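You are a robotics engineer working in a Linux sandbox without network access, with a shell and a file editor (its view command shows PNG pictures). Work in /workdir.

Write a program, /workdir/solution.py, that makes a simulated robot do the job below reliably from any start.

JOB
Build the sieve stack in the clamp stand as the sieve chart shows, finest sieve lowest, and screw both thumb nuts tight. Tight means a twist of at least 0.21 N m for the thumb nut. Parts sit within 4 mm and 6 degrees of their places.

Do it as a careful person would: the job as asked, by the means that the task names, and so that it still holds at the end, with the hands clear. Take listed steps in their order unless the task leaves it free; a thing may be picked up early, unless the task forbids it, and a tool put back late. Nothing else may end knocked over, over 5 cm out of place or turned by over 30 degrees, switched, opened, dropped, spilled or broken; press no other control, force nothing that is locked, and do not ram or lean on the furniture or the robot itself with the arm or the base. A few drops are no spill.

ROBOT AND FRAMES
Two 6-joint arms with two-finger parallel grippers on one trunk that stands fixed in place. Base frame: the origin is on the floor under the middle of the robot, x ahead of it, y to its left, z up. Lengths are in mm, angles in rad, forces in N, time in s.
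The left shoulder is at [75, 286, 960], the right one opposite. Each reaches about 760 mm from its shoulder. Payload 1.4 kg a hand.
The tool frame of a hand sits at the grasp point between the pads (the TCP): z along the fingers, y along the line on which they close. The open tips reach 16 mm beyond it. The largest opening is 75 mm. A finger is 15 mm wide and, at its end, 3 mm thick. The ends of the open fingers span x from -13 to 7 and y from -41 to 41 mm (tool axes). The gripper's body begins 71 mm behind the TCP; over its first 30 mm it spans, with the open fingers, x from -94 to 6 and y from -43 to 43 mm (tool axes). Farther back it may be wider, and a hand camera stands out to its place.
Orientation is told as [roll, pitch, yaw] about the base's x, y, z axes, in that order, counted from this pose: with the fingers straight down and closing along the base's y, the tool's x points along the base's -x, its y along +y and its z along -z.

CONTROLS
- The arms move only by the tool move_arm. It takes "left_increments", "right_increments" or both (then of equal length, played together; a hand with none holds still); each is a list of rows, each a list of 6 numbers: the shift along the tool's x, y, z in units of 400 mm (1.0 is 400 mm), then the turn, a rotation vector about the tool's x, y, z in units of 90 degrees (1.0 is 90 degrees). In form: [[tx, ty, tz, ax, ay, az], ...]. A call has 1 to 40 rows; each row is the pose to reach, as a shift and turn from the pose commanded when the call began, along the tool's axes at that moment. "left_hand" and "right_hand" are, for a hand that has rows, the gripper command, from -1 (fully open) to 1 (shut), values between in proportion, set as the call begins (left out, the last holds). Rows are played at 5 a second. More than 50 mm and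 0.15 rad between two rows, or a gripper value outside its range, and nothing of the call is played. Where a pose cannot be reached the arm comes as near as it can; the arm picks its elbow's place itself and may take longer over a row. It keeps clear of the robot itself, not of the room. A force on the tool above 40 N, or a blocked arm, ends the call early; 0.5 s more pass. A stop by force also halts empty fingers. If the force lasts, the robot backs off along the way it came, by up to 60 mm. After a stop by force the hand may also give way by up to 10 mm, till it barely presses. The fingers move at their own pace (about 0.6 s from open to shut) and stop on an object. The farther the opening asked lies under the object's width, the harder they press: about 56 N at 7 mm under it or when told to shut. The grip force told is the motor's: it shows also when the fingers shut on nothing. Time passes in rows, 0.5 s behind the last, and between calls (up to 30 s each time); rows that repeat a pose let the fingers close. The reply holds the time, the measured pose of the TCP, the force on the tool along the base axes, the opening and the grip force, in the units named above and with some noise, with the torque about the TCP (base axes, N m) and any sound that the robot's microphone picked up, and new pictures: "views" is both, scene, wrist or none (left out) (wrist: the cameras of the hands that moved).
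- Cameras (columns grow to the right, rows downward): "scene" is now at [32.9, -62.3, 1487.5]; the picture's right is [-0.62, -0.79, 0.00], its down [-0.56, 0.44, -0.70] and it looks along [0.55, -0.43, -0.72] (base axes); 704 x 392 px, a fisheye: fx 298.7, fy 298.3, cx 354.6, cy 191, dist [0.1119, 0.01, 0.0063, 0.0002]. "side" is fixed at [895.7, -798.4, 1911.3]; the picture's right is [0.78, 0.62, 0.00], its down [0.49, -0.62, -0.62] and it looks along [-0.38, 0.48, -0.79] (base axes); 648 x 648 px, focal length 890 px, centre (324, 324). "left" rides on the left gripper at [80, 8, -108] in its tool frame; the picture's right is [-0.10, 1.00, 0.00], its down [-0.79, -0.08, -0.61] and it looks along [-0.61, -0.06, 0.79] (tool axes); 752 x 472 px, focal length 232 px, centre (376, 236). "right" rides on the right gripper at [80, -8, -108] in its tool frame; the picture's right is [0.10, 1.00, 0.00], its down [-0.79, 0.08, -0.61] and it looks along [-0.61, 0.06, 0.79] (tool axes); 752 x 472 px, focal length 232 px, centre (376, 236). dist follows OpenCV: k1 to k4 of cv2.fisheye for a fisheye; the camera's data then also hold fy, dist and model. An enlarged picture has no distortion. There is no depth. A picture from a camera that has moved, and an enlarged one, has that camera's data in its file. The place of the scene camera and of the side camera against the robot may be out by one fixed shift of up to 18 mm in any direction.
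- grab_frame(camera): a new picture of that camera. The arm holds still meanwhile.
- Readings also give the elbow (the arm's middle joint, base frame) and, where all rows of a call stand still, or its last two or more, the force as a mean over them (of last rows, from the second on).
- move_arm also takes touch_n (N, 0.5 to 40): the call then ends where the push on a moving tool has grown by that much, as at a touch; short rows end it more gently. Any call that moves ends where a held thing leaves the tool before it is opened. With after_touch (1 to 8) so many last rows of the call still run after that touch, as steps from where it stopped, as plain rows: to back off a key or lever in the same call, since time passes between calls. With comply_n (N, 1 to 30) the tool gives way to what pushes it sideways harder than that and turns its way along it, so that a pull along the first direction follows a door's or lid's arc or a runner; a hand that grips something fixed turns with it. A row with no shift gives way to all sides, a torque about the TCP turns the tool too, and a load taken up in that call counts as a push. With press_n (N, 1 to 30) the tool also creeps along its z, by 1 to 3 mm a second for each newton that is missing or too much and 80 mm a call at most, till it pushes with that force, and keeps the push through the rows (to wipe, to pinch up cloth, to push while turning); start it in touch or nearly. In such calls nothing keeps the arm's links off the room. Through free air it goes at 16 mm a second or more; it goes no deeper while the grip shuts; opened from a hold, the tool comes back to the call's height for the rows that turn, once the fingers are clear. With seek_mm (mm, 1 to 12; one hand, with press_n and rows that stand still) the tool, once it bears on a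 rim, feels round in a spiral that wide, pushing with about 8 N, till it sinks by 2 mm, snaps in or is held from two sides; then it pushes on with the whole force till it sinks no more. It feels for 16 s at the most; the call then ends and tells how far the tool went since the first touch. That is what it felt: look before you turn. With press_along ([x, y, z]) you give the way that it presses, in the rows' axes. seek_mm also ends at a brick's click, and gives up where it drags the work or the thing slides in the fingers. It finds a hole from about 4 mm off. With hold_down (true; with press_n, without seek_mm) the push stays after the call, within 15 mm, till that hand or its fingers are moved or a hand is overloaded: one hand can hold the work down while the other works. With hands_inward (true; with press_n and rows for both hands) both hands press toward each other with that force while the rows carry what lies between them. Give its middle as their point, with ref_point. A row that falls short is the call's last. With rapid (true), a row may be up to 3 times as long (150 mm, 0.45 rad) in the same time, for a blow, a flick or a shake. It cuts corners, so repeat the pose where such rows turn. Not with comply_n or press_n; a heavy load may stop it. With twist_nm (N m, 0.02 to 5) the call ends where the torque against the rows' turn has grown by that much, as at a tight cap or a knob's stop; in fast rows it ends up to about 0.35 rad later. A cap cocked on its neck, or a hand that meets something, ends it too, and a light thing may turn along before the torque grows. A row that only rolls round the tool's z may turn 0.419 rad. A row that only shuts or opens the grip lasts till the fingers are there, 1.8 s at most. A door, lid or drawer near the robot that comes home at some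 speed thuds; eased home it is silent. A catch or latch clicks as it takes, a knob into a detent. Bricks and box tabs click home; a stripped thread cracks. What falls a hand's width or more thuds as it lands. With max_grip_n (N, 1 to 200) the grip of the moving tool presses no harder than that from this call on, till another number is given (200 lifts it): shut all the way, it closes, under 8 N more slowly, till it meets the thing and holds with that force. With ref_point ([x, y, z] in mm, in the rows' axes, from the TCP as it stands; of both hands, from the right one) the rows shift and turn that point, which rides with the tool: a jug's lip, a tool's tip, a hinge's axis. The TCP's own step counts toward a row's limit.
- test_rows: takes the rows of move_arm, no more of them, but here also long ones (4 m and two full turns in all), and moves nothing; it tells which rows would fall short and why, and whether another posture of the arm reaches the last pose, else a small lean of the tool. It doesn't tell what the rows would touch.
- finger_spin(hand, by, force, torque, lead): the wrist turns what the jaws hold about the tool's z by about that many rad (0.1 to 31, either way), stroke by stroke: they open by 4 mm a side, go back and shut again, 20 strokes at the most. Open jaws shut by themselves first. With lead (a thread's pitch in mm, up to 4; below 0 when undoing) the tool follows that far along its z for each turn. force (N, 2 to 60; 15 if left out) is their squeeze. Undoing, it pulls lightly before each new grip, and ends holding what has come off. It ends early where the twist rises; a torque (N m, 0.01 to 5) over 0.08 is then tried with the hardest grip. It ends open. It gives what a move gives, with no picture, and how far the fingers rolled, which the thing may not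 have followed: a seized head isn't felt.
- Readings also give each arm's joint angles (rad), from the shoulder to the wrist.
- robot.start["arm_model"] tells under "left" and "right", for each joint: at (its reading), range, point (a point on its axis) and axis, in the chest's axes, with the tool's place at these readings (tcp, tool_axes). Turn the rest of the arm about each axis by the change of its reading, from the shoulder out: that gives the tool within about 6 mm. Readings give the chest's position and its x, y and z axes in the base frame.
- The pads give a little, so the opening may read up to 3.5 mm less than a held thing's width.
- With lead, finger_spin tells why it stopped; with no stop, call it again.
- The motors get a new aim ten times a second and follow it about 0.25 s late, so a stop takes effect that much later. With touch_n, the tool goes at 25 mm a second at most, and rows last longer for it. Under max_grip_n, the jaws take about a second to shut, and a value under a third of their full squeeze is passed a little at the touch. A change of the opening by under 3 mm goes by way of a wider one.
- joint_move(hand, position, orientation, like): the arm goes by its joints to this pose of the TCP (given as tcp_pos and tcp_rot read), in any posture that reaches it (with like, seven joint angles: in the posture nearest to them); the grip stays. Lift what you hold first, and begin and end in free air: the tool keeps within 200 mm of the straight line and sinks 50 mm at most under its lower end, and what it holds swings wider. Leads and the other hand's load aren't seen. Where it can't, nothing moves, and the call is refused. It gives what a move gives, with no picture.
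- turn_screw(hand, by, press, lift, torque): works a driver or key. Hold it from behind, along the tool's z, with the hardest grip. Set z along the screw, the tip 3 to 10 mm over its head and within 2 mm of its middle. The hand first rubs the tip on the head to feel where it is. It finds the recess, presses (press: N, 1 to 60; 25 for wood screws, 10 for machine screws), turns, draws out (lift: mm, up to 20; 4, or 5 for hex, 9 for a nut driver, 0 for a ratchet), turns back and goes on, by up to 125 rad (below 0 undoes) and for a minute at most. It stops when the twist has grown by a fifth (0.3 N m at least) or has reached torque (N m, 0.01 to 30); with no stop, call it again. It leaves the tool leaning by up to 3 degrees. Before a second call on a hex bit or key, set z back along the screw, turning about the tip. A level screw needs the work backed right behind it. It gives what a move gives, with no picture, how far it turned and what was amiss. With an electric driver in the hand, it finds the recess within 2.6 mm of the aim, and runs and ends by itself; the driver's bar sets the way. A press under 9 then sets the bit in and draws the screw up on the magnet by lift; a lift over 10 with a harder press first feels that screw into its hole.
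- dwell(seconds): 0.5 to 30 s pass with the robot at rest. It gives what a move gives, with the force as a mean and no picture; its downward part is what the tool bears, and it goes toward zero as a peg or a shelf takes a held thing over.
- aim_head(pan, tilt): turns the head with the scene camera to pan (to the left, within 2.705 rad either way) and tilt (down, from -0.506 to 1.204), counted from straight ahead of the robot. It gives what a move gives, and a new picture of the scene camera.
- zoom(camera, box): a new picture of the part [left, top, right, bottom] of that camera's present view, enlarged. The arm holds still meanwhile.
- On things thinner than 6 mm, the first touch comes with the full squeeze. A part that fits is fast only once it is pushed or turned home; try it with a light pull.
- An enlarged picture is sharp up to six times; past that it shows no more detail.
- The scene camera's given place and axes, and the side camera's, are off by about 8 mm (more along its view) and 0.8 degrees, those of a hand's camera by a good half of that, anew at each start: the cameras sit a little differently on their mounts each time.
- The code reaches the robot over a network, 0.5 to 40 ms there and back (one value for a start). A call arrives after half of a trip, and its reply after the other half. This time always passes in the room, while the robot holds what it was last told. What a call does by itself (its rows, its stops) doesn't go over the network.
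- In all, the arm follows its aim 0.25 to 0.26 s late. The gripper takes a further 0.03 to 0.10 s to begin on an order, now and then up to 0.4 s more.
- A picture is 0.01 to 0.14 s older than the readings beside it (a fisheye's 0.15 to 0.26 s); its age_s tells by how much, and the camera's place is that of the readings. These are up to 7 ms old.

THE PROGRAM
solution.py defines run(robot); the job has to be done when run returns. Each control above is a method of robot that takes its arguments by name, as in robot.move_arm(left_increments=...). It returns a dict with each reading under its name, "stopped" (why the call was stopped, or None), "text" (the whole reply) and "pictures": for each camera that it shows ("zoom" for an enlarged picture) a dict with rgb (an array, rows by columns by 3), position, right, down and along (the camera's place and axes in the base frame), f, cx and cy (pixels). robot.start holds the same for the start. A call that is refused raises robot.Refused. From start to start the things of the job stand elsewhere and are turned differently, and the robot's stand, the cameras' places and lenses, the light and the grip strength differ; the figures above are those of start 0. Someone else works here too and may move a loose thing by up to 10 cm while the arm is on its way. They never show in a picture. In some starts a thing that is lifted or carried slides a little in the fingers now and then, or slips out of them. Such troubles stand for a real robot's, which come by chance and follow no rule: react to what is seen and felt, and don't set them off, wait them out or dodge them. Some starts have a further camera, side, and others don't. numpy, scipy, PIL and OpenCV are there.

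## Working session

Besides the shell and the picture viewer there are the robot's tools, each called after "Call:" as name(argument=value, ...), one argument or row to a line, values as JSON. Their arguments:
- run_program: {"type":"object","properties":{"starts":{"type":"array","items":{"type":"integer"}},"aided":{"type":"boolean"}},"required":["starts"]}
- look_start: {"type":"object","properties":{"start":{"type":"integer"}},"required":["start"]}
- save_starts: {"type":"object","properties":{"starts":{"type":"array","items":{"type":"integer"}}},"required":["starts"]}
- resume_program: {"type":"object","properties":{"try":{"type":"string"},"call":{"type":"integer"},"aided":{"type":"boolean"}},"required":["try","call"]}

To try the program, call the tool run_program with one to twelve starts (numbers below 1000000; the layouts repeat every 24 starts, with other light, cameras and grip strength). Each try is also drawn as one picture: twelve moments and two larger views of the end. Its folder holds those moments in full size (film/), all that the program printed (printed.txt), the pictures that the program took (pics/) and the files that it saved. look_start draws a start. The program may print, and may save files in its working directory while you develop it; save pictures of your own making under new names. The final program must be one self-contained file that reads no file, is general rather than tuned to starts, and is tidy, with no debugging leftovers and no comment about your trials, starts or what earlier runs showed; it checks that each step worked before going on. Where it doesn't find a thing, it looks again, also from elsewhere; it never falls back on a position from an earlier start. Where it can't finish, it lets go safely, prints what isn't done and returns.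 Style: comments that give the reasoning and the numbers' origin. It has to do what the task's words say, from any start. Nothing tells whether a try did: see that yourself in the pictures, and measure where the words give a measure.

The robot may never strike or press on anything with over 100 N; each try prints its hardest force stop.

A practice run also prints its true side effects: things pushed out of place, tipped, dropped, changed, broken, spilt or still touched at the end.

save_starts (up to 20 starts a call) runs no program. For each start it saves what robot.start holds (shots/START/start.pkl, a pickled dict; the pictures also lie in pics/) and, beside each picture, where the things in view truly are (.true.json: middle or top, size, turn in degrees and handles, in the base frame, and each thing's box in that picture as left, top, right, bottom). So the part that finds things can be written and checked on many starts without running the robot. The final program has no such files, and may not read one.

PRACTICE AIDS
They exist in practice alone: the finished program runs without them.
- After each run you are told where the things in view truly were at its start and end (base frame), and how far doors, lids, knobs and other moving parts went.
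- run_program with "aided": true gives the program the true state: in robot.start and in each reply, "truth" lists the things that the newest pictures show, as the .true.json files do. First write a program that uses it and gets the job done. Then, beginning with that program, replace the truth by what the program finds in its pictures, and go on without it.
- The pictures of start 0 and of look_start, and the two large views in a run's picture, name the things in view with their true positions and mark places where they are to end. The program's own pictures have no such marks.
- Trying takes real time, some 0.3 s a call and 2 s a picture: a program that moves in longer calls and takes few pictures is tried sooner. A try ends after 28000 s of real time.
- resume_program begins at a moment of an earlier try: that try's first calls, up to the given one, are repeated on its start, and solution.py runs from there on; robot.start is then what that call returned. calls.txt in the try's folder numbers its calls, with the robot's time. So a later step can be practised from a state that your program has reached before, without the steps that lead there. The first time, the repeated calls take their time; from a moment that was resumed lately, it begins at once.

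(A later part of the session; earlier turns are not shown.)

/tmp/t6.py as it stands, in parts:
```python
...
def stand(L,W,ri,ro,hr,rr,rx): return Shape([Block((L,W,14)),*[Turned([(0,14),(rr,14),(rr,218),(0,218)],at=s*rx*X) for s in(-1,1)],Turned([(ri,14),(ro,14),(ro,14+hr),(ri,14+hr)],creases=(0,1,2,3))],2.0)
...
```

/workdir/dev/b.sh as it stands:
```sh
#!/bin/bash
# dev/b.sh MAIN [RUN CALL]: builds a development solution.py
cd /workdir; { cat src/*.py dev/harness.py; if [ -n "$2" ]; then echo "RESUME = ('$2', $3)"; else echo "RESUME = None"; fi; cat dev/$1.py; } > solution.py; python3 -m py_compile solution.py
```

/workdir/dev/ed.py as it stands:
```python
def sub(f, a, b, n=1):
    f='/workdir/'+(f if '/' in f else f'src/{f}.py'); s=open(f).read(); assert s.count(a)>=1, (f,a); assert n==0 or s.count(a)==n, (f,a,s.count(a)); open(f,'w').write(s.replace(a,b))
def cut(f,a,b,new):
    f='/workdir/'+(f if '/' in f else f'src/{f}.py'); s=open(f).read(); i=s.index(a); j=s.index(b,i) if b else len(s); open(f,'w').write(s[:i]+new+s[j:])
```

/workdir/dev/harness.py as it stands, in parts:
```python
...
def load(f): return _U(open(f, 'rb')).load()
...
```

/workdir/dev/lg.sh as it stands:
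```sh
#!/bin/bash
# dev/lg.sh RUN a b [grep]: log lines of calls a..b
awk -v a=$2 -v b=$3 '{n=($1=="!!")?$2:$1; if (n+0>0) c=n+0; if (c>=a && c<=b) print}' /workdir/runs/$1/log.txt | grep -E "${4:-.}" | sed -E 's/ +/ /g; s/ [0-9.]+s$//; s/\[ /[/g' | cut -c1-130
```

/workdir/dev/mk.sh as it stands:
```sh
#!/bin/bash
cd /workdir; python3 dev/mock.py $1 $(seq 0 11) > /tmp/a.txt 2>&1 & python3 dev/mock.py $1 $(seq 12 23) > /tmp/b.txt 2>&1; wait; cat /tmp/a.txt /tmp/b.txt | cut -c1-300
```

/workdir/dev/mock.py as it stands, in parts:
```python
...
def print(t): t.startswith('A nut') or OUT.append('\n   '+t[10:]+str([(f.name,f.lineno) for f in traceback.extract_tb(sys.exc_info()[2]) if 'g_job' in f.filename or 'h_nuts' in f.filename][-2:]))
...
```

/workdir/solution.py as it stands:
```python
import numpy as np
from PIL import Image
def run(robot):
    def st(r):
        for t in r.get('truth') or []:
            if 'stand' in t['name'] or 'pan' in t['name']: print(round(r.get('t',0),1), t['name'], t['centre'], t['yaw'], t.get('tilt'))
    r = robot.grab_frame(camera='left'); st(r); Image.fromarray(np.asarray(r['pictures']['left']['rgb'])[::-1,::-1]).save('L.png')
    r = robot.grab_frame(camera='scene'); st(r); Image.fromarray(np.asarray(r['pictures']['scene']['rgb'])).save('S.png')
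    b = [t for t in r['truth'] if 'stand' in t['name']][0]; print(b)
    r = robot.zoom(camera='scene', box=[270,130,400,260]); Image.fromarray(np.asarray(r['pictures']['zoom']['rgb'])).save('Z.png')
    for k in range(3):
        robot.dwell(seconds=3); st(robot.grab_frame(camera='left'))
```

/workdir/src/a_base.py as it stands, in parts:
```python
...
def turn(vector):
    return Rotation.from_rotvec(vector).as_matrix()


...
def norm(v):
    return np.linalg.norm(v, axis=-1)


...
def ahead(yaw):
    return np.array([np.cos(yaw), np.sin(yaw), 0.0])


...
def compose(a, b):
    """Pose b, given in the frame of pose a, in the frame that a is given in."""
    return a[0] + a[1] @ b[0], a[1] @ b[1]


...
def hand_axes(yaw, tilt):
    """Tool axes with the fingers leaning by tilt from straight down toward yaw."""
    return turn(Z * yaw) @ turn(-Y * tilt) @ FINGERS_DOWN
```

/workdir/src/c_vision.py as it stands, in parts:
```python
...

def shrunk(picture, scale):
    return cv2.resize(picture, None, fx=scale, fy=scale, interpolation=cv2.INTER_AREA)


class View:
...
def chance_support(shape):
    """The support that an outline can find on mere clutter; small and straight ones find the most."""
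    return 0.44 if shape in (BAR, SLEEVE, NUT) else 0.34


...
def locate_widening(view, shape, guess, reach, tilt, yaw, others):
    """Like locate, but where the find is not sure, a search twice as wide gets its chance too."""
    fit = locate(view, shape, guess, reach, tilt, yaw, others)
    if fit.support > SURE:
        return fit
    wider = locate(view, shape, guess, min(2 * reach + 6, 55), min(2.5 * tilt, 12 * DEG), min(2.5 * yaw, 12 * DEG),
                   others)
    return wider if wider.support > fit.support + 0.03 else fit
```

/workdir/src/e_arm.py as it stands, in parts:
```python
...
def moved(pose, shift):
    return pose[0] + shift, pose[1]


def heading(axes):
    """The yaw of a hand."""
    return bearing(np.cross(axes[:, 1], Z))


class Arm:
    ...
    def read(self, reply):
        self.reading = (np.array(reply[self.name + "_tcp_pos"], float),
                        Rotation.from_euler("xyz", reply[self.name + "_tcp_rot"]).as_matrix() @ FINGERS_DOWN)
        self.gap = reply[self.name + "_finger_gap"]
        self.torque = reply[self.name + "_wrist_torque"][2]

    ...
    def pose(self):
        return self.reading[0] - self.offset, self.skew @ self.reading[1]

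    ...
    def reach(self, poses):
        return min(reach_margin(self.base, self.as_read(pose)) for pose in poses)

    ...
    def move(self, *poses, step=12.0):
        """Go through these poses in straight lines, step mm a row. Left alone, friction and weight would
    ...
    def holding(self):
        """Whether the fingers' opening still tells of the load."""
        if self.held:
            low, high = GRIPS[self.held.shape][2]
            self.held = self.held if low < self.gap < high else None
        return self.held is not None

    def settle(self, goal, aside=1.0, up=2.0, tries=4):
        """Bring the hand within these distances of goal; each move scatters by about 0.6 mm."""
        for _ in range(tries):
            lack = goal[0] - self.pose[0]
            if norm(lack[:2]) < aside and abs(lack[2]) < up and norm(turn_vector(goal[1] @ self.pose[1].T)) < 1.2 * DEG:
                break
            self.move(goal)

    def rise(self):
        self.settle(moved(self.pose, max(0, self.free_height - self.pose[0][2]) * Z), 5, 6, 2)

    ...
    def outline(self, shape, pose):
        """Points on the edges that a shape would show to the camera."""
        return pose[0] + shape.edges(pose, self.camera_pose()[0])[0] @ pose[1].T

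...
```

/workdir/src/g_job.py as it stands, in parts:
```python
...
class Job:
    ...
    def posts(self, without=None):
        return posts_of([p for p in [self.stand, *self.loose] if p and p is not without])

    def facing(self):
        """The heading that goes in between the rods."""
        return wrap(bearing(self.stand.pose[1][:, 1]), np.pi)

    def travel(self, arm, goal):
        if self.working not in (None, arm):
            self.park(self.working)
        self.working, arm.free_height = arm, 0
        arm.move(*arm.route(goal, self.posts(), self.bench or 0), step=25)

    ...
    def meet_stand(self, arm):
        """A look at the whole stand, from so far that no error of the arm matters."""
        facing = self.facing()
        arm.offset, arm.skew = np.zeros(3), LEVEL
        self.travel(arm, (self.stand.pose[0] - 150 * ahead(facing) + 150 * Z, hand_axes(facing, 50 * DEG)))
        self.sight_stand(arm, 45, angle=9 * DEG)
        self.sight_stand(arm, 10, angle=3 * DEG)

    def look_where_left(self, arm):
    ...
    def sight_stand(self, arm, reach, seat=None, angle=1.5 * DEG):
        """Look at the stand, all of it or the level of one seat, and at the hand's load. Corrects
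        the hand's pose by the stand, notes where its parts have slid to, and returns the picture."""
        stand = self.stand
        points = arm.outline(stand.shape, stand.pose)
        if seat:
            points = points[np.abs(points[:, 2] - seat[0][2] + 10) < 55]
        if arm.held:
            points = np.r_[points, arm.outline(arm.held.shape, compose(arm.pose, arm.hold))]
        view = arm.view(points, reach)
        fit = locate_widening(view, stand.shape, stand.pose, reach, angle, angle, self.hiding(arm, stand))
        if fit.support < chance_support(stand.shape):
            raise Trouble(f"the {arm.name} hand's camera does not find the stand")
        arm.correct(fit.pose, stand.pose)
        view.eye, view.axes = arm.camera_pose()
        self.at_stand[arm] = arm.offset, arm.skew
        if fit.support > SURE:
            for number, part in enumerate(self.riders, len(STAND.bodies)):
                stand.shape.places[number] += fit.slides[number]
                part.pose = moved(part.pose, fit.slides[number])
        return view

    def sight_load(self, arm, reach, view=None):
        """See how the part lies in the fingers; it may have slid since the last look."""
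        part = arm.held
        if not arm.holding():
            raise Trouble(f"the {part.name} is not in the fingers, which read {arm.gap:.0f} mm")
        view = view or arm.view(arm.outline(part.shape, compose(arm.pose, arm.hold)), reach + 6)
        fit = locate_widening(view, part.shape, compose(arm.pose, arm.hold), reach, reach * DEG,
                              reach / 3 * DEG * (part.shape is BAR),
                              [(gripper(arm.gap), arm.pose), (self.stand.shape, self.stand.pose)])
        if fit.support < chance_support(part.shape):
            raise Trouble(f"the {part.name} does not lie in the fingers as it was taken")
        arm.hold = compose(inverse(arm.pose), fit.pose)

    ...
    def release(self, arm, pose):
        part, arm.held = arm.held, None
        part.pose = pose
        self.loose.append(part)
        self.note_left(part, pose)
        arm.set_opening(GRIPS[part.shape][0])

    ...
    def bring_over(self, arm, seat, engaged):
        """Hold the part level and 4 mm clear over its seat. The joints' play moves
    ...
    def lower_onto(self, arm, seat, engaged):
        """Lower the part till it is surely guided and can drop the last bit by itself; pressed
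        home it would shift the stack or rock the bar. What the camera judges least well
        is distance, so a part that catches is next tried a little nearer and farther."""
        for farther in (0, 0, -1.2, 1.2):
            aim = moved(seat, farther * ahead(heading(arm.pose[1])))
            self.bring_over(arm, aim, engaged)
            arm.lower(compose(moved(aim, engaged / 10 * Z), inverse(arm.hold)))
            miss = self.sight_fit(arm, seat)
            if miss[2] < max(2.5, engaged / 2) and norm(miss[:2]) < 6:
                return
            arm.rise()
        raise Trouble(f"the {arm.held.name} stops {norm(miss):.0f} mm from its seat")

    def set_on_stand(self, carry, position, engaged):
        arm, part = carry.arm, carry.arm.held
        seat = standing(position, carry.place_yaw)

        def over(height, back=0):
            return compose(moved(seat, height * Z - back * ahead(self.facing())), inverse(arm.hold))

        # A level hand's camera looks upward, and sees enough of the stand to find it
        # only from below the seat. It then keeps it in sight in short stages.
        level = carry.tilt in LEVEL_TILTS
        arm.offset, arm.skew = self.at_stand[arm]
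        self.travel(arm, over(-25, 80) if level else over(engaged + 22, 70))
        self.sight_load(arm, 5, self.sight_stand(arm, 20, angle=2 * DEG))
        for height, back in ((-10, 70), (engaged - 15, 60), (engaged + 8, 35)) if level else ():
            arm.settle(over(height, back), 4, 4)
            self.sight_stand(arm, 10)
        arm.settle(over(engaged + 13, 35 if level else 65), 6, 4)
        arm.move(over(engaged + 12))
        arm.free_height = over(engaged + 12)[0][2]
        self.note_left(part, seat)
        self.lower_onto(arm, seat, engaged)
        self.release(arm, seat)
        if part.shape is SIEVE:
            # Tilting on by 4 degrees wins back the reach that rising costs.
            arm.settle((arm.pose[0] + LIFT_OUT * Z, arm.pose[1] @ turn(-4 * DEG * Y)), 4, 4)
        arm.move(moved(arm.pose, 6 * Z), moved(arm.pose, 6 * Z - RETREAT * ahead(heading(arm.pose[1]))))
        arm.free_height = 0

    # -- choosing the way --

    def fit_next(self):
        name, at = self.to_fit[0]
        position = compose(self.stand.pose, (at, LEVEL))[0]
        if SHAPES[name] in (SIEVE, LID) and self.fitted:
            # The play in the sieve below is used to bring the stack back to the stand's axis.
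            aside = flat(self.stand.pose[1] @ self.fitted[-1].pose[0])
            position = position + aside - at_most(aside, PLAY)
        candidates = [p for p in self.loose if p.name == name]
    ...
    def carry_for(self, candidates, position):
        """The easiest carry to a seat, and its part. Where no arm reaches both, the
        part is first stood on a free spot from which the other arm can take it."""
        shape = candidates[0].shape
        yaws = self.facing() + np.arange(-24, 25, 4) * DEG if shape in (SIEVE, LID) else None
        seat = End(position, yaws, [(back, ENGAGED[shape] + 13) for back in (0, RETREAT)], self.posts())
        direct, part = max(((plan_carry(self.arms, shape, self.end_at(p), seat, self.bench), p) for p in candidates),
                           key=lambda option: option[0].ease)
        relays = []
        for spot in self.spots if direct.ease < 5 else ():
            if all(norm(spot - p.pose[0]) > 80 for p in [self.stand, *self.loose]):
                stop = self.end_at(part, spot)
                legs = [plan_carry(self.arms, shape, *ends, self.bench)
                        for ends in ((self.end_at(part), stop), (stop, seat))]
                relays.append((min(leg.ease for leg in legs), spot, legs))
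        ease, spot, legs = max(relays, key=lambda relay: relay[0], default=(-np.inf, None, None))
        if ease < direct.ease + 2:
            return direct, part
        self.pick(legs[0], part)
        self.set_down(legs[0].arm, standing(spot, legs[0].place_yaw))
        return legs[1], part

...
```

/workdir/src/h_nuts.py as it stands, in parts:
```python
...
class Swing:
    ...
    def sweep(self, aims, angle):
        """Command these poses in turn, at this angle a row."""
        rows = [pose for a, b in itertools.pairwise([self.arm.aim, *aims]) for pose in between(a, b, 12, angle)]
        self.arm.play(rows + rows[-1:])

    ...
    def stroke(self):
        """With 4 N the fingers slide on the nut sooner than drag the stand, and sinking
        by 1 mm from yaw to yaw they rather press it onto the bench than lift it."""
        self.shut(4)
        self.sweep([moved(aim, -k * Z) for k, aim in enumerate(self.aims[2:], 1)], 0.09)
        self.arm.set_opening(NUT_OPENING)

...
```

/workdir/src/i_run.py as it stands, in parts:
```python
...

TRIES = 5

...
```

View /tmp/s.png

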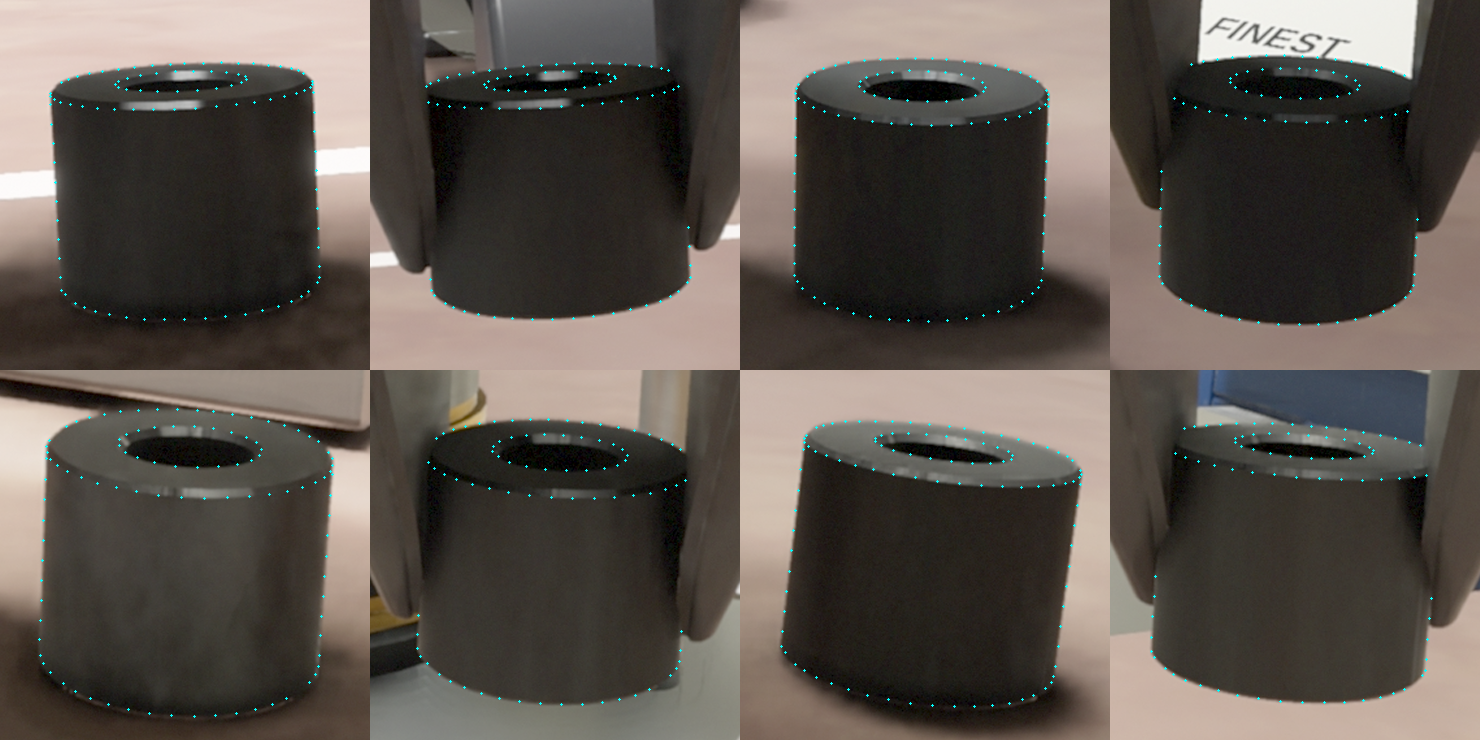

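```bash
cd /workdir && export OMP_NUM_THREADS=1 OPENBLAS_NUM_THREADS=1; cat > /tmp/e.py <<'E'
exec(open('/workdir/dev/ed.py').read())
sub('c_vision','''    return wider if wider.support > fit.support + 0.03 else fit''','''    return wider if wider.support > fit.support + (0.1 if shape in PLAIN else 0.03) else fit''')
sub('c_vision','''    """The support that an outline can find on mere clutter; small and straight ones find the most."""
    return 0.44 if shape in (BAR, SLEEVE, NUT) else 0.34''','''    """The support that an outline can find on mere clutter."""
    return 0.44 if shape in PLAIN else 0.34''')
sub('c_vision','''a pixel


def shrunk''','''a pixel
PLAIN = (BAR, SLEEVE, NUT)  # small or straight outlines are the most easily mistaken


def shrunk''')
sub('g_job','''        """Look at the stand, all of it or the level of one seat, and at the hand's load. Corrects
        the hand's pose by the stand, notes where its parts have slid to, and returns the picture."""''','''        """Look at the stand, all of it or the level of one seat. Corrects the hand's
        pose by the stand, notes where its parts have slid to, and returns the picture."""''')
sub('g_job','''        view = view or arm.view(arm.outline(part.shape, compose(arm.pose, arm.hold)), reach + 6)
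''','''        # Size tells distance, and only a close-up gives the size of a small part well enough.
        if not view or part.shape in (SLEEVE, NUT):
            view = arm.view(arm.outline(part.shape, compose(arm.pose, arm.hold)), reach + 6)
''')
sub('g_job','''        for farther in (0, 0, -1.2, 1.2):
            aim = moved(seat, farther * ahead(heading(arm.pose[1])))
            self.bring_over(arm, aim, engaged)
''','''        for farther in np.array([0, -1, 1, -2]) * (1.2 if arm.held.shape is NUT else 2):
            aim = moved(seat, farther * ahead(heading(arm.pose[1])))
            self.bring_over(arm, aim, engaged)
            arm.free_height = arm.pose[0][2] + 8
''')
cut('g_job','''        self.lower_onto(arm, seat, engaged)
        self.release''','''    # -- choosing the way''','''        try:
            self.lower_onto(arm, seat, engaged)
            self.release(arm, seat)
        finally:
            self.withdraw(arm, part.shape)

    def withdraw(self, arm, shape):
        """Leave the stand straight backward, which is free even if the stand has been pushed."""
        if arm.holding():
            arm.rise()
        elif shape is SIEVE:
            # Tilting on by 4 degrees wins back the reach that rising costs.
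            arm.settle((arm.pose[0] + LIFT_OUT * Z, arm.pose[1] @ turn(-4 * DEG * Y)), 4, 4)
        arm.move(moved(arm.pose, 6 * Z), moved(arm.pose, 6 * Z - RETREAT * ahead(heading(arm.pose[1]))))
        arm.free_height = 0

''')
cut('g_job','''        facing = self.facing()
        arm.offset, arm.skew = np.zeros(3), LEVEL''','''        self.sight_stand(arm, 45''','''        arm.offset, arm.skew = np.zeros(3), LEVEL
        poses = [(self.stand.pose[0] - 150 * ahead(yaw) + 150 * Z, hand_axes(yaw, 50 * DEG))
                 for yaw in self.facing() - arm.side * np.array([0, 20, 40]) * DEG]
        self.travel(arm, max(poses, key=lambda pose: min(arm.reach([pose]), 15)))
''')
sub('h_nuts','''        self.sweep([moved(aim, -k * Z) for k, aim in enumerate(self.aims[2:], 1)], 0.09)
''','''        with contextlib.suppress(Slipped):
            self.sweep([moved(aim, -k * Z) for k, aim in enumerate(self.aims[2:], 1)], 0.09)
''')
sub('i_run','TRIES = 5','TRIES = 8')
E
python3 /tmp/e.py; python3 - <<'E'
import pickle,numpy as np
np.set_printoptions(precision=1,suppress=True,legacy='1.25')
class U(pickle.Unpickler):
    def persistent_load(s,k): return None
M=U(open('/workdir/runs/034_start53/moves.pkl','rb')).load()
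for m in M:
    if 660<=m[0]<=676 or 849<=m[0]<=857: print(m[0],m[2][0],m[3][0],m[4],m[5],m[6],m[7])
E
time dev/mk.sh 1
```

```text
661 [ 467.   -60.6 1028.1] [ 466.4  -60.7 1028.3] 45.9 [1.4, -0.1, 0.1] [0.03, 0.0, 0.04] 2
662 [ 467.   -60.6 1028.1] [ 465.   -60.9 1026.5] 27.6 [2.2, -1.5, 1.2] [-0.01, -0.01, 0.0] 1
663 [ 456.1  -57.9 1023.4] [ 458.9  -56.9 1027.2] 27.3 [0.9, -1.0, 1.2] [-0.02, 0.11, 0.06] 28
664 [ 456.1  -57.9 1023.4] [ 457.   -59.1 1025.7] 46.1 [-0.3, -3.3, -1.1] [0.03, -0.02, -0.03] 3
665 [ 461.7  -61.  1034.5] [ 464.2  -61.9 1034.7] 46.1 [-3.8, 0.6, -0.7] [-0.03, -0.02, -0.01] 23
666 [ 467.   -60.6 1028.1] [ 464.7  -61.5 1026.6] 46.1 [3.2, -0.4, -0.1] [0.0, 0.0, 0.05] 3
668 [ 467.1  -60.6 1028. ] [ 465.5  -61.  1027.4] 46.1 [2.2, -1.3, -0.5] [0.01, 0.02, 0.06] 2
669 [ 467.1  -60.6 1028. ] [ 465.1  -60.9 1026.8] 27.7 [3.7, -1.4, 1.3] [0.01, 0.01, 0.07] 1
671 [ 459.7  -61.3 1030.9] [ 459.6  -60.7 1029.5] 46.0 [1.7, 1.2, 1.5] [-0.01, 0.06, 0.02] 3
672 [ 460.9  -61.  1023.8] [ 462.7  -58.5 1024.8] 46.0 [-1.9, -0.6, -0.6] [0.0, 0.0, -0.05] 15
673 [ 463.   -61.4 1032.6] [ 461.7  -57.4 1026.9] 46.0 [1.1, -0.2, -1.3] [0.02, 0.04, 0.0] 2
674 [ 463.4  -62.8 1033.1] [ 462.3  -58.6 1027.5] 46.0 [0.5, 1.1, -0.5] [0.01, 0.0, 0.01] 2
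675 [ 462.9  -62.6 1033.5] [ 461.8  -58.4 1028.6] 46.0 [0.1, 0.0, -0.4] [0.01, 0.0, 0.02] 2
676 [ 408.4 -130.7 1028.1] [ 413.6 -130.  1030.5] 46.0 [2.1, 0.1, -0.3] [0.03, -0.03, -0.03] 9
849 [ 407.6   33.7 1032.1] [ 407.    35.8 1029.7] 45.9 [-3.9, 0.2, -0.6] [-0.02, -0.03, -0.03] 21
850 [ 413.7   36.6 1037. ] [ 409.5   37.2 1031.8] 45.9 [3.5, 0.5, 0.8] [-0.02, 0.03, -0.03] 4
852 [ 412.5   37.2 1036.4] [ 408.1   38.4 1031.2] 45.9 [2.7, 1.1, -0.1] [0.02, 0.0, 0.02] 2
853 [ 412.5   37.2 1036.4] [ 408.4   38.7 1033.2] 27.8 [-1.1, -1.0, -0.3] [-0.01, -0.05, -0.04] 1
855 [ 408.4   37.3 1035.5] [ 406.    38.6 1036.2] 45.7 [-1.9, -0.5, 0.0] [0.0, -0.02, -0.05] 3
856 [ 407.    36.  1034.6] [ 402.7   37.4 1031.7] 45.7 [2.1, 0.7, -0.3] [-0.06, 0.03, 0.07] 4
857 [ 353.8  -32.7 1028.3] [ 355.9  -31.7 1030.4] 45.7 [0.5, 1.4, 0.1] [0.05, -0.04, -0.02] 8
0 [ 565. -140.] r38 r38 r38 r40 r38 r38 r38 r38 r40 l90 r38 r42 r38 r42 r~127 r~112 r~127 | 510 calls 27s {}
1 [515. -90.] l42 l38 r38 l38 r38 r38 l42 r38 l44 l78 r38 r38 r38 r38 r~132 l~122 r~132 | 518 calls 29s {'0.125 mm sieve': (-1, array([-2.,  0., 61.]), array([0., 0., 0.]), ['set_on_stand', 'release'])}
2 [565. -90.] l50 r38 r38 l52 r38 r38 r38 r38 r42 l78 r42 r50 r42 r50 r~122 l~102 r~122 | 537 calls 26s {}
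3 [465.  60.] l44 l38 r38 l38 l38 r38 l38 r38 r38 r76 r38 l40 r38 r46 r~127 l~127 r~127 | 517 calls 30s {'0.125 mm sieve': (-1, array([ 0., -0., 62.]), array([0., 0., 0.]), ['set_on_stand', 'release'])}
4 [515.  10.] l44 l38 r38 l38 l38 r38 l38 r38 r38 r78 r38 r50 r38 l38 r~127 l~127 r~127 | 524 calls 30s {'0.125 mm sieve': (-5, array([-3., -1., 60.]), array([ 0., -0.,  0.]), ['set_on_stand', 'release'])}
5 [465.  10.] l44 l38 r38 l38 l38 r38 l38 r38 r38 r78 l40 r44 r38 r46 r~132 l~132 r~132 | 515 calls 30s {'0.125 mm sieve': (0, array([-2.,  0., 62.]), array([ 0., -0., -0.]), ['set_on_stand', 'release'])}
6 [565. -90.] l46 r38 r38 l50 r38 r38 r38 r38 r38 l78 r38 r46 r38 r46 r~127 l~102 r~127 | 538 calls 29s {}
7 [565.  60.] l42 l38 r48 l38 r52 r52 l38 l40 bar:r52/94/30:5 bar:r82/30/90:4 l50 r38 l42 l50 l42 r~102 l~122 r~107 | 549 calls 37s {}
8 [515. -90.] l42 l42 r38 l46 r38 r38 r38 r38 r38 l78 r38 r40 r38 r40 r~127 l~112 r~127 | 529 calls 27s {}
9 [565. -90.] l48 r38 r38 l52 r38 r38 r38 r38 r42 l80 r40 r48 r40 r48 r~127 l~102 r~127 | 528 calls 26s {}
10 [565.  10.] l42 l38 r38 l38 l38 r44 l40 r46 r46 bar:r82/30/90:7 r46 l44 r46 l44 r~117 l~122 r~117 | 544 calls 25s {}
11 [515. -40.] l44 l38 r38 l38 r38 r38 l38 r38 r38 l78 r38 l40 r38 r42 r~127 l~122 r~127 | 531 calls 28s {}
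12 [615.  10.] l44 l46 r50 l50 l52 r52 l52 lid:l52/-51/-24:5 bar:l52/-58/-30:4 bar:l88/-30/-90:-1 sle:r52/26/26:1 sle:l52/-19/-22:4 nut:r52/-1/26:2 r38 nut:l52/-21/-22:4 r~97 l~97 r~97 | 579 calls 73s {}
13 [465. -90.] l44 l38 r38 l38 r38 r38 l38 r38 l38 l78 r38 r38 r38 r38 r~127 l~117 r~127 | 523 calls 30s {'0.125 mm sieve': (-6, array([-0.,  1., 63.]), array([-0., -0., -0.]), ['set_on_stand', 'release'])}
14 [ 515. -140.] r38 r38 r38 r40 r38 r38 r38 r38 r38 l78 r38 r38 r38 r38 r~132 r~112 r~132 | 504 calls 30s {}
15 [565.  10.] l44 l38 r38 l38 l40 r38 l42 r42 r44 l76 r42 l46 r42 r52 r~117 l~117 r~122 | 547 calls 28s {'0.125 mm sieve': (0, array([-2.,  2., 62.]), array([ 0.,  0., -0.]), ['set_on_stand', 'release'])}
16 [515. -90.] l44 l38 r38 l44 r38 r38 l46 r38 r38 l78 r38 l46 r38 r44 r~127 l~112 r~127 | 516 calls 28s {}
17 [565.  10.] l44 l38 r38 l38 l38 r44 l42 r46 r46 l74 r48 l44 r48 r50 l44 r~112 l~117 r~112 | 597 calls 43s {'0.125 mm sieve': (-2, array([-1., -0., 63.]), array([-0.,  0.,  0.]), ['set_on_stand', 'release']), 'nut': (-7, array([-109.,  221.,    0.]), array([-0.,  0., -0.]), ['set_down', 'lower'])}
18 [565. -90.] r38 r38 r38 l50 r38 r38 r38 r38 r48 l84 r38 r46 r40 r46 r~127 r~107 r~127 | 531 calls 27s {}
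19 [ 515. -140.] r38 r38 r38 r38 r38 r38 r38 r38 r38 l78 r38 r38 r38 r38 r~127 r~112 r~127 | 509 calls 28s {}
20 [515. -40.] l44 l38 r38 l38 l38 r38 l38 r38 r38 l78 r38 l38 r38 r48 r~127 l~127 r~127 | 543 calls 28s {}
21 [515. -90.] l44 l38 r38 l38 r38 r38 l42 r38 r42 l74 r38 r38 r38 r38 r~132 l~117 r~132 | 523 calls 29s {'0.125 mm sieve': (-2, array([-2.,  0., 61.]), array([ 0.,  0., -0.]), ['lower_onto', 'lower'])}
22 [ 565. -140.] r38 r38 r38 r42 r38 r38 r38 r38 r38 l88 r38 r44 r38 r44 r~127 r~112 r~127 | 540 calls 24s {}
23 [515.  10.] l42 l38 r38 l38 l38 r38 l38 r40 r40 r78 r40 l38 r40 l42 r~127 l~127 r~127 | 515 calls 26s {'0.125 mm sieve': (-1, array([-2., -1., 62.]), array([0., 0., 0.]), ['set_on_stand', 'release'])}
real	6m33.570s
user	12m12.718s
sys	0m0.294s
```

```bash
cd /workdir && export OMP_NUM_THREADS=1 OPENBLAS_NUM_THREADS=1; cat > /tmp/e.py <<'E'
exec(open('/workdir/dev/ed.py').read())
sub('g_job','''        seat = End(position, yaws, [(back, ENGAGED[shape] + 13) for back in (0, RETREAT)], self.posts())
''','''        posts, high = self.posts(), ENGAGED[shape] + 13
        under = (norm(posts[:, :2] - position[:2]) < posts[:, 3] + 30) & (posts[:, 3] > 5)
        seat = End(position, yaws, ((0, -2), (0, high), (RETREAT, high)), posts[~under])
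''')
E
python3 /tmp/e.py; (python3 dev/mock.py 1 1 4 7 > /tmp/a.txt & python3 dev/mock.py 1 13 2 17 ; wait; cat /tmp/a.txt) | cut -c1-330
```

```text
13 [465. -90.] l44 l44 r38 l38 r38 r38 l38 r38 l38 l78 r38 r38 r38 r38 r~127 l~117 r~127 | 508 calls 30s {}
2 [565. -90.] l50 r38 r38 l52 r38 r38 r38 r38 r42 l78 r42 r50 r42 r50 r~122 l~102 r~122 | 530 calls 27s {}
17 [565.  10.] l44 l42 r38 l38 l38 r44 l42 r46 r46 l74 r48 l44 r46 r50 l44 r~112 l~117 r~112 | 564 calls 43s {'nut': (-10, array([-108.,  221.,   -3.]), array([0., 0., 0.]), ['set_down', 'release'])}
1 [515. -90.] l44 l42 r38 l38 r38 r38 l44 r38 l44 l78 r38 r38 r38 r38 r~132 l~122 r~132 | 521 calls 29s {}
4 [515.  10.] l44 l42 r38 l38 l38 r38 l38 r38 r38 r78 r38 r50 r38 l38 r~127 l~127 r~127 | 523 calls 30s {}
7 [565.  60.] l44 l42 r48 l38 r52 r52 l38 l40 bar:r52/94/30:5 bar:r82/30/90:4 l50 r38 l42 l50 l42 r~102 l~122 r~107 | 547 calls 38s {}
```

```bash
cd /workdir; dev/b.sh m0
```

```text
(no output)
```

Call:
run_program(
  starts=[52,55],
)

```text
start 52: the program ran to its end; ended at 1005 s after 639 calls; force stops 1, the hardest at 40 N; side effects: sieve sleeve1 on the floor; picture: runs/036_start52/film.png
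truly, at the start (base frame, mm): sieve pan middle [509.0, 138.0, 790.0], turned -87.0 degrees; test sieve middle [406.0, 145.0, 790.0], turned -111.0 degrees; test sieve middle [546.0, -213.0, 790.0], turned 87.0 degrees; test sieve middle [543.0, 232.0, 790.0], turned 0.0 degrees; test sieve middle [396.0, 55.0, 790.0], turned -106.0 degrees; test sieve middle [516.0, -115.0, 790.0], turned -95.0 degrees; test sieve middle [447.0, 239.0, 790.0], turned -88.0 degrees; sieve lid middle [371.0, -310.0, 786.0], turned -5.0 degrees; clamp bar middle [372.0, -83.0, 781.0], turned -92.0 degrees; spacer sleeve middle [448.0, -177.0, 783.0], turned -60.0 degrees; spacer sleeve middle [367.0, -216.0, 783.0], turned 123.0 degrees; thumb nut middle [438.0, -98.0, 782.0], turned 20.0 degrees; thumb nut middle [532.0, -351.0, 782.0], turned 110.0 degrees
truly, at the end (base frame, mm): sieve pan middle [516.0, 10.0, 804.0], turned -72.0 degrees; test sieve middle [516.0, 10.0, 828.0], turned -92.0 degrees; test sieve middle [516.0, 10.0, 852.0], turned 88.0 degrees; test sieve middle [516.0, 10.0, 876.0], turned -2.0 degrees; test sieve middle [516.0, 10.0, 900.0], turned -73.0 degrees; test sieve middle [516.0, 10.0, 924.0], turned -95.0 degrees; test sieve middle [517.0, 10.0, 948.0], turned -94.0 degrees; sieve lid middle [517.0, 10.0, 968.0], turned 21.0 degrees; clamp bar middle [515.0, 9.0, 985.0], turned 90.0 degrees; spacer sleeve middle [516.0, -48.0, 999.0], turned -45.0 degrees; spacer sleeve middle [934.0, -144.0, 8.0], turned -110.0 degrees; thumb nut middle [438.0, -98.0, 782.0], turned 20.0 degrees; thumb nut middle [532.0, -351.0, 782.0], turned 110.0 degrees
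truly, parts that move: low spot switch turns from -18 (shut) to 18 (open) degrees: 18 at the start, 18 to 18 on the way, 18 at the end; high spot switch turns from -18 (shut) to 18 (open) degrees: 18 at the start, 18 to 18 on the way, 18 at the end; light bar switch turns from -18 (shut) to 18 (open) degrees: 18 at the start, 18 to 18 on the way, 18 at the end
355 Could not fit the sleeve: the right arm was stopped (stopped in row 1 (right hand): the force on the tool passed its limit at 40 N (the readings are from after the stop); the commanded pose is now the measured one).
419 Could not fit the sleeve: the sleeve is not to be seen.
450 Could not fit the sleeve: the sleeve is not to be seen.
481 Could not fit the sleeve: the sleeve is not to be seen.
512 Could not fit the sleeve: the sleeve is not to be seen.
543 Could not fit the sleeve: the sleeve is not to be seen.
574 Could not fit the sleeve: the sleeve is not to be seen.
605 Could not fit the sleeve: the sleeve is not to be seen.
636 Could not fit the sleeve: the sleeve is not to be seen.
left 8
calls 639 t 1004.6 wall 1140 {'move_arm': (318, 480), 'aim_head': (9, 17), 'zoom': (312, 290)}

start 55: the program ran to its end; ended at 2032 s after 1244 calls; force stops 0; side effects: none; picture: runs/036_start55/film.png
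truly, at the start (base frame, mm): sieve pan middle [563.0, 193.0, 790.0], turned -93.0 degrees; test sieve middle [411.0, 193.0, 790.0], turned -101.0 degrees; test sieve middle [591.0, -224.0, 790.0], turned 12.0 degrees; test sieve middle [575.0, 289.0, 790.0], turned -161.0 degrees; test sieve middle [565.0, -125.0, 790.0], turned -79.0 degrees; test sieve middle [428.0, -287.0, 790.0], turned -1.0 degrees; test sieve middle [434.0, 280.0, 790.0], turned 71.0 degrees; sieve lid middle [423.0, -158.0, 786.0], turned -88.0 degrees; clamp bar middle [417.0, -40.0, 781.0], turned -86.0 degrees; spacer sleeve middle [489.0, 46.0, 783.0], turned -58.0 degrees; spacer sleeve middle [498.0, -231.0, 783.0], turned 176.0 degrees; thumb nut middle [487.0, 128.0, 782.0], turned 42.0 degrees; thumb nut middle [493.0, -128.0, 782.0], turned -109.0 degrees
truly, at the end (base frame, mm): sieve pan middle [574.0, 71.0, 804.0], turned -115.0 degrees; test sieve middle [575.0, 71.0, 828.0], turned -114.0 degrees; test sieve middle [576.0, 71.0, 852.0], turned -3.0 degrees; test sieve middle [575.0, 71.0, 875.0], turned 174.0 degrees; test sieve middle [575.0, 71.0, 899.0], turned -120.0 degrees; test sieve middle [575.0, 71.0, 923.0], turned -8.0 degrees; test sieve middle [576.0, 72.0, 947.0], turned 36.0 degrees; sieve lid middle [576.0, 71.0, 967.0], turned -80.0 degrees; clamp bar middle [574.0, 72.0, 984.0], turned 72.0 degrees; spacer sleeve middle [556.0, 17.0, 999.0], turned -77.0 degrees; spacer sleeve middle [593.0, 127.0, 998.0], turned -166.0 degrees; thumb nut middle [592.0, 127.0, 1013.0], turned 177.0 degrees; thumb nut middle [557.0, 17.0, 1014.0], turned -119.0 degrees
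truly, parts that move: low spot switch turns from -18 (shut) to 18 (open) degrees: 18 at the start, 18 to 18 on the way, 18 at the end; high spot switch turns from -18 (shut) to 18 (open) degrees: 18 at the start, 18 to 18 on the way, 18 at the end; light bar switch turns from -18 (shut) to 18 (open) degrees: 18 at the start, 18 to 18 on the way, 18 at the end
457 Could not fit the sleeve: the sleeve stops 31 mm from its seat.
A nut is tight at 0.53 N m.
A nut is tight at 0.68 N m.
left 0
calls 1244 t 2032.1 wall 2866 {'move_arm': (898, 2260), 'aim_head': (4, 10), 'zoom': (342, 293)}
```

```bash
cd /workdir; dev/lg.sh 036_start52 300 392 | cut -c1-110; cat > dev/mm.py <<'E'
# dev/mm.py RUN a b : aim, reading, gap, force, torque, rows
import pickle,sys,numpy as np
np.set_printoptions(precision=1,suppress=True,legacy='1.25')
class U(pickle.Unpickler):
    def persistent_load(s,k): return None
for m in U(open(f'/workdir/runs/{sys.argv[1]}/moves.pkl','rb')).load():
    if int(sys.argv[2])<=m[0]<=int(sys.argv[3]): print(m[0],m[2][0],m[3][0],m[4],m[5],m[6],m[7])
E
python3 dev/mm.py 036_start52 348 366
```

```text
 300 BAR r8 s0.60 d [2.3 -1.3 1.6] a [1.2 -0.7 -1.2]
 302 BAR r7 s0.62 d [0.7 -2. -1.6] a [-0.1 0.4 -0.4]
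 304 BAR r5 s0.65 d [-1.8 1.2 -1.4] a [0.6 0.4 0.3]
 308 BAR r6 s0.74 d [-3.2 1. 0.7] a [1. 0.9 0.2]
 held gap 23.3 hold [8.1 0.1 20. ] offset [22.2 -0.7 -8.4] skew [6.6 -3.1 0.5]
 310 ASM r20 s0.53 d [-1.4 13.9 0.9] a [2.8 -1. -0.3] top [2.4 -0.3]
 310 ASM r46 s0.58 d [-1.3 15.8 1.5] a [4.8 -0.8 -3. ] top [1.8 0.4]
 310 BAR r5 s0.76 d [-0. -0.6 -0. ] a [0.1 0. 0. ]
 312 ASM r10 s0.61 d [2.4 1.4 -0.6] a [0. -0.4 2.1] top [1.4 0.6]
 314 ASM r10 s0.64 d [0.6 -2.4 0. ] a [0.2 -0.1 0.7] top [2. 0.2]
 316 ASM r10 s0.67 d [0.2 0.1 0.8] a [0.4 -0. 0.1] top [2.5 1.3]
 319 ASM r7 s0.69 d [-0.2 -0.4 1.1] a [0.1 -0. 0.2] top [2.2 1.4]
 319 BAR r3 s0.81 d [-0.1 -0. -0.1] a [-0.1 -0.2 0.1]
 319 miss [1.2 -1.2 48.8] lean 0.5 gap 23.3 
 324 ASM r7 s0.69 d [0.2 0. 0.3] a [0.1 -0. -0. ] top [2.3 1.6]
 324 BAR r3 s0.83 d [-0. -0. -0.1] a [-0.1 -0.2 0. ]
 324 miss [2.4 -1.8 48. ] lean 1.0 gap 23.3 
 327 ASM r7 s0.69 d [-0.5 0.6 0.2] a [0. -0. 0.] top [2.3 1.9]
 327 BAR r3 s0.81 d [0.1 0.1 0.2] a [0.2 0.2 -0.1]
 327 miss [1.3 -1.8 44.9] lean 0.8 gap 23.3 
 329 ASM r7 s0.70 d [-0.2 0.9 -0.2] a [-0.1 -0.1 0.1] top [2.3 2. ]
 329 BAR r3 s0.80 d [-0. -0. -0.1] a [-0. 0. 0.]
 329 miss [0.9 -2.2 44.9] lean 0.3 gap 23.3 
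 332 ASM r7 s0.67 d [-0.7 0.9 0.5] a [0.1 -0. 0.1] top [2.2 2.2]
 332 BAR r3 s0.82 d [-0.1 -0. -0.1] a [-0. -0.1 0. ]
 332 miss [1.2 -2. 43.5] lean 0.2 gap 23.3 
 335 ASM r7 s0.69 d [-0.3 -0. 0.4] a [0.1 -0. -0. ] top [2.3 2.3]
 335 BAR r3 s0.81 d [0.1 0.1 0.3] a [0.3 0.1 -0.1]
 335 miss [-0.4 -1.2 44.2] lean 0.4 gap 23.3 
 342 lowered [-0. 0.9 1.5] cmd [-1.2 0. 0.1]
 343 ASM r7 s0.68 d [-0.1 -0.8 -1.7] a [-0.2 0.3 -0. ] top [2.3 1.4]
 343 BAR r3 s0.78 d [0.1 -0.2 -0.1] a [0.1 -0.1 -0. ]
 343 miss [-0.5 -0.3 6.8] lean 0.8 gap 23.3 
 346 ASM r12 s0.66 d [-2. 0.6 6. ] a [0.5 0.1 -0.4] top [2.2 1. ]
 346 BAR r6 s0.89 d [-0.5 3.3 2. ] a [0.9 0.1 0.1]
== checkpoint 346 t 518 wall 511
346 t=518 PICK sleeve [363.2 -228.5 772.3] right tilt 42 yaw 13/28 ease 15
 349 SLEEVE r25 s0.76 d [-10.8 -2.2 -7.7] a [-2.3 2.4 -0. ]
 351 SLEEVE r7 s0.68 d [1.7 1.1 -0.8] a [-2.5 2.4 -0. ]
 353 SLEEVE r5 s0.67 d [1.8 2.3 -0.5] a [-2.3 2.4 0. ]
 !! 355 stopped in row 1 (right hand): the force on the tool passed its limit at 40 N (the readings are from a
355 Could not fit the sleeve: the right arm was stopped (stopped in row 1 (right hand): the force on the tool 
 370 ASM r45 s0.65 d [12. 16.2 -8.5] a [3.7 0.8 -2. ] top [2.2 0.9]
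 371 ASM r10 s0.66 d [-0.2 0.2 0.1] a [-0.2 1. -1.3] top [2.2 0.5]
 373 ASM r30 s0.73 d [-3.3 -4. 9.5] a [-2.5 1.2 0.3] top [2.5 0.6]
 380 ASM r45 s0.52 d [15. -4.5 -18.4] a [-5.8 3.8 0.2] top [2.6 0.6]
 380 ASM r55 s0.53 d [13.7 -4.4 -17.7] a [-5.8 2.6 -0. ] top [2.5 0.7]
 381 ASM r10 s0.53 d [1.1 -0.6 -0.1] a [-0.1 -1.5 1.5] top [2.7 0.5]
 381 ASM r26 s0.53 d [0. -0.6 0.3] a [-0.1 -1.7 1.7] top [2.6 0.6]
 383 ASM r30 s0.64 d [-12.4 2.9 15.8] a [3.5 2.6 -0.6] top [2.9 0.8]
 387 survey 3 of 4 bench 772.3 [510.8 0.8 772.3]
387 t=589 PICK sleeve [444.6 -188.5 772.3] right tilt 42 yaw 16/28 ease 15
 !! 388 None [('heard', 'thud, thud, thud')]
 390 SLEEVE r25 s0.79 d [9. 2.4 -10.5] a [-0.4 -0.7 -0. ]
 392 SLEEVE r7 s0.68 d [-1.4 0.9 -1.2] a [-0.6 -0.7 0. ]
348 [ 371.6 -222.2  843.4] [ 374.4 -219.1  844. ] 44.0 [1.7, 0.3, -0.2] [0.08, -0.02, 0.0] 16
350 [ 365.  -225.1  808.9] [ 362.5 -223.7  807.6] 44.0 [-0.4, -0.1, 1.1] [0.04, 0.07, 0.03] 5
352 [ 366.5 -222.9  780.5] [ 364.1 -221.9  780.2] 44.0 [0.6, -1.0, 1.6] [0.0, 0.03, 0.01] 5
354 [ 369.7 -221.7  780.2] [ 366.6 -221.5  778.2] 44.0 [-1.7, -0.1, 1.3] [0.03, 0.05, 0.04] 2
356 [ 368.5 -221.5  835.6] [ 368.7 -221.   832.7] 18.3 [0.3, -0.5, -1.5] [0.0, -0.04, 0.01] 6
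357 [ 169.9 -450.  1000.7] [ 171.7 -450.  1001.8] 18.3 [-1.0, 1.5, -1.9] [0.01, -0.04, -0.03] 23
358 [168.2 449.5 999.4] [168.7 448.9 998.5] 48.1 [-0.7, -0.3, -0.5] [-0.04, -0.04, 0.02] 2
359 [ 169.1 -448.7  998.9] [ 170.3 -449.6 1001. ] 18.3 [0.0, 0.3, 0.7] [-0.03, -0.01, -0.02] 2
```

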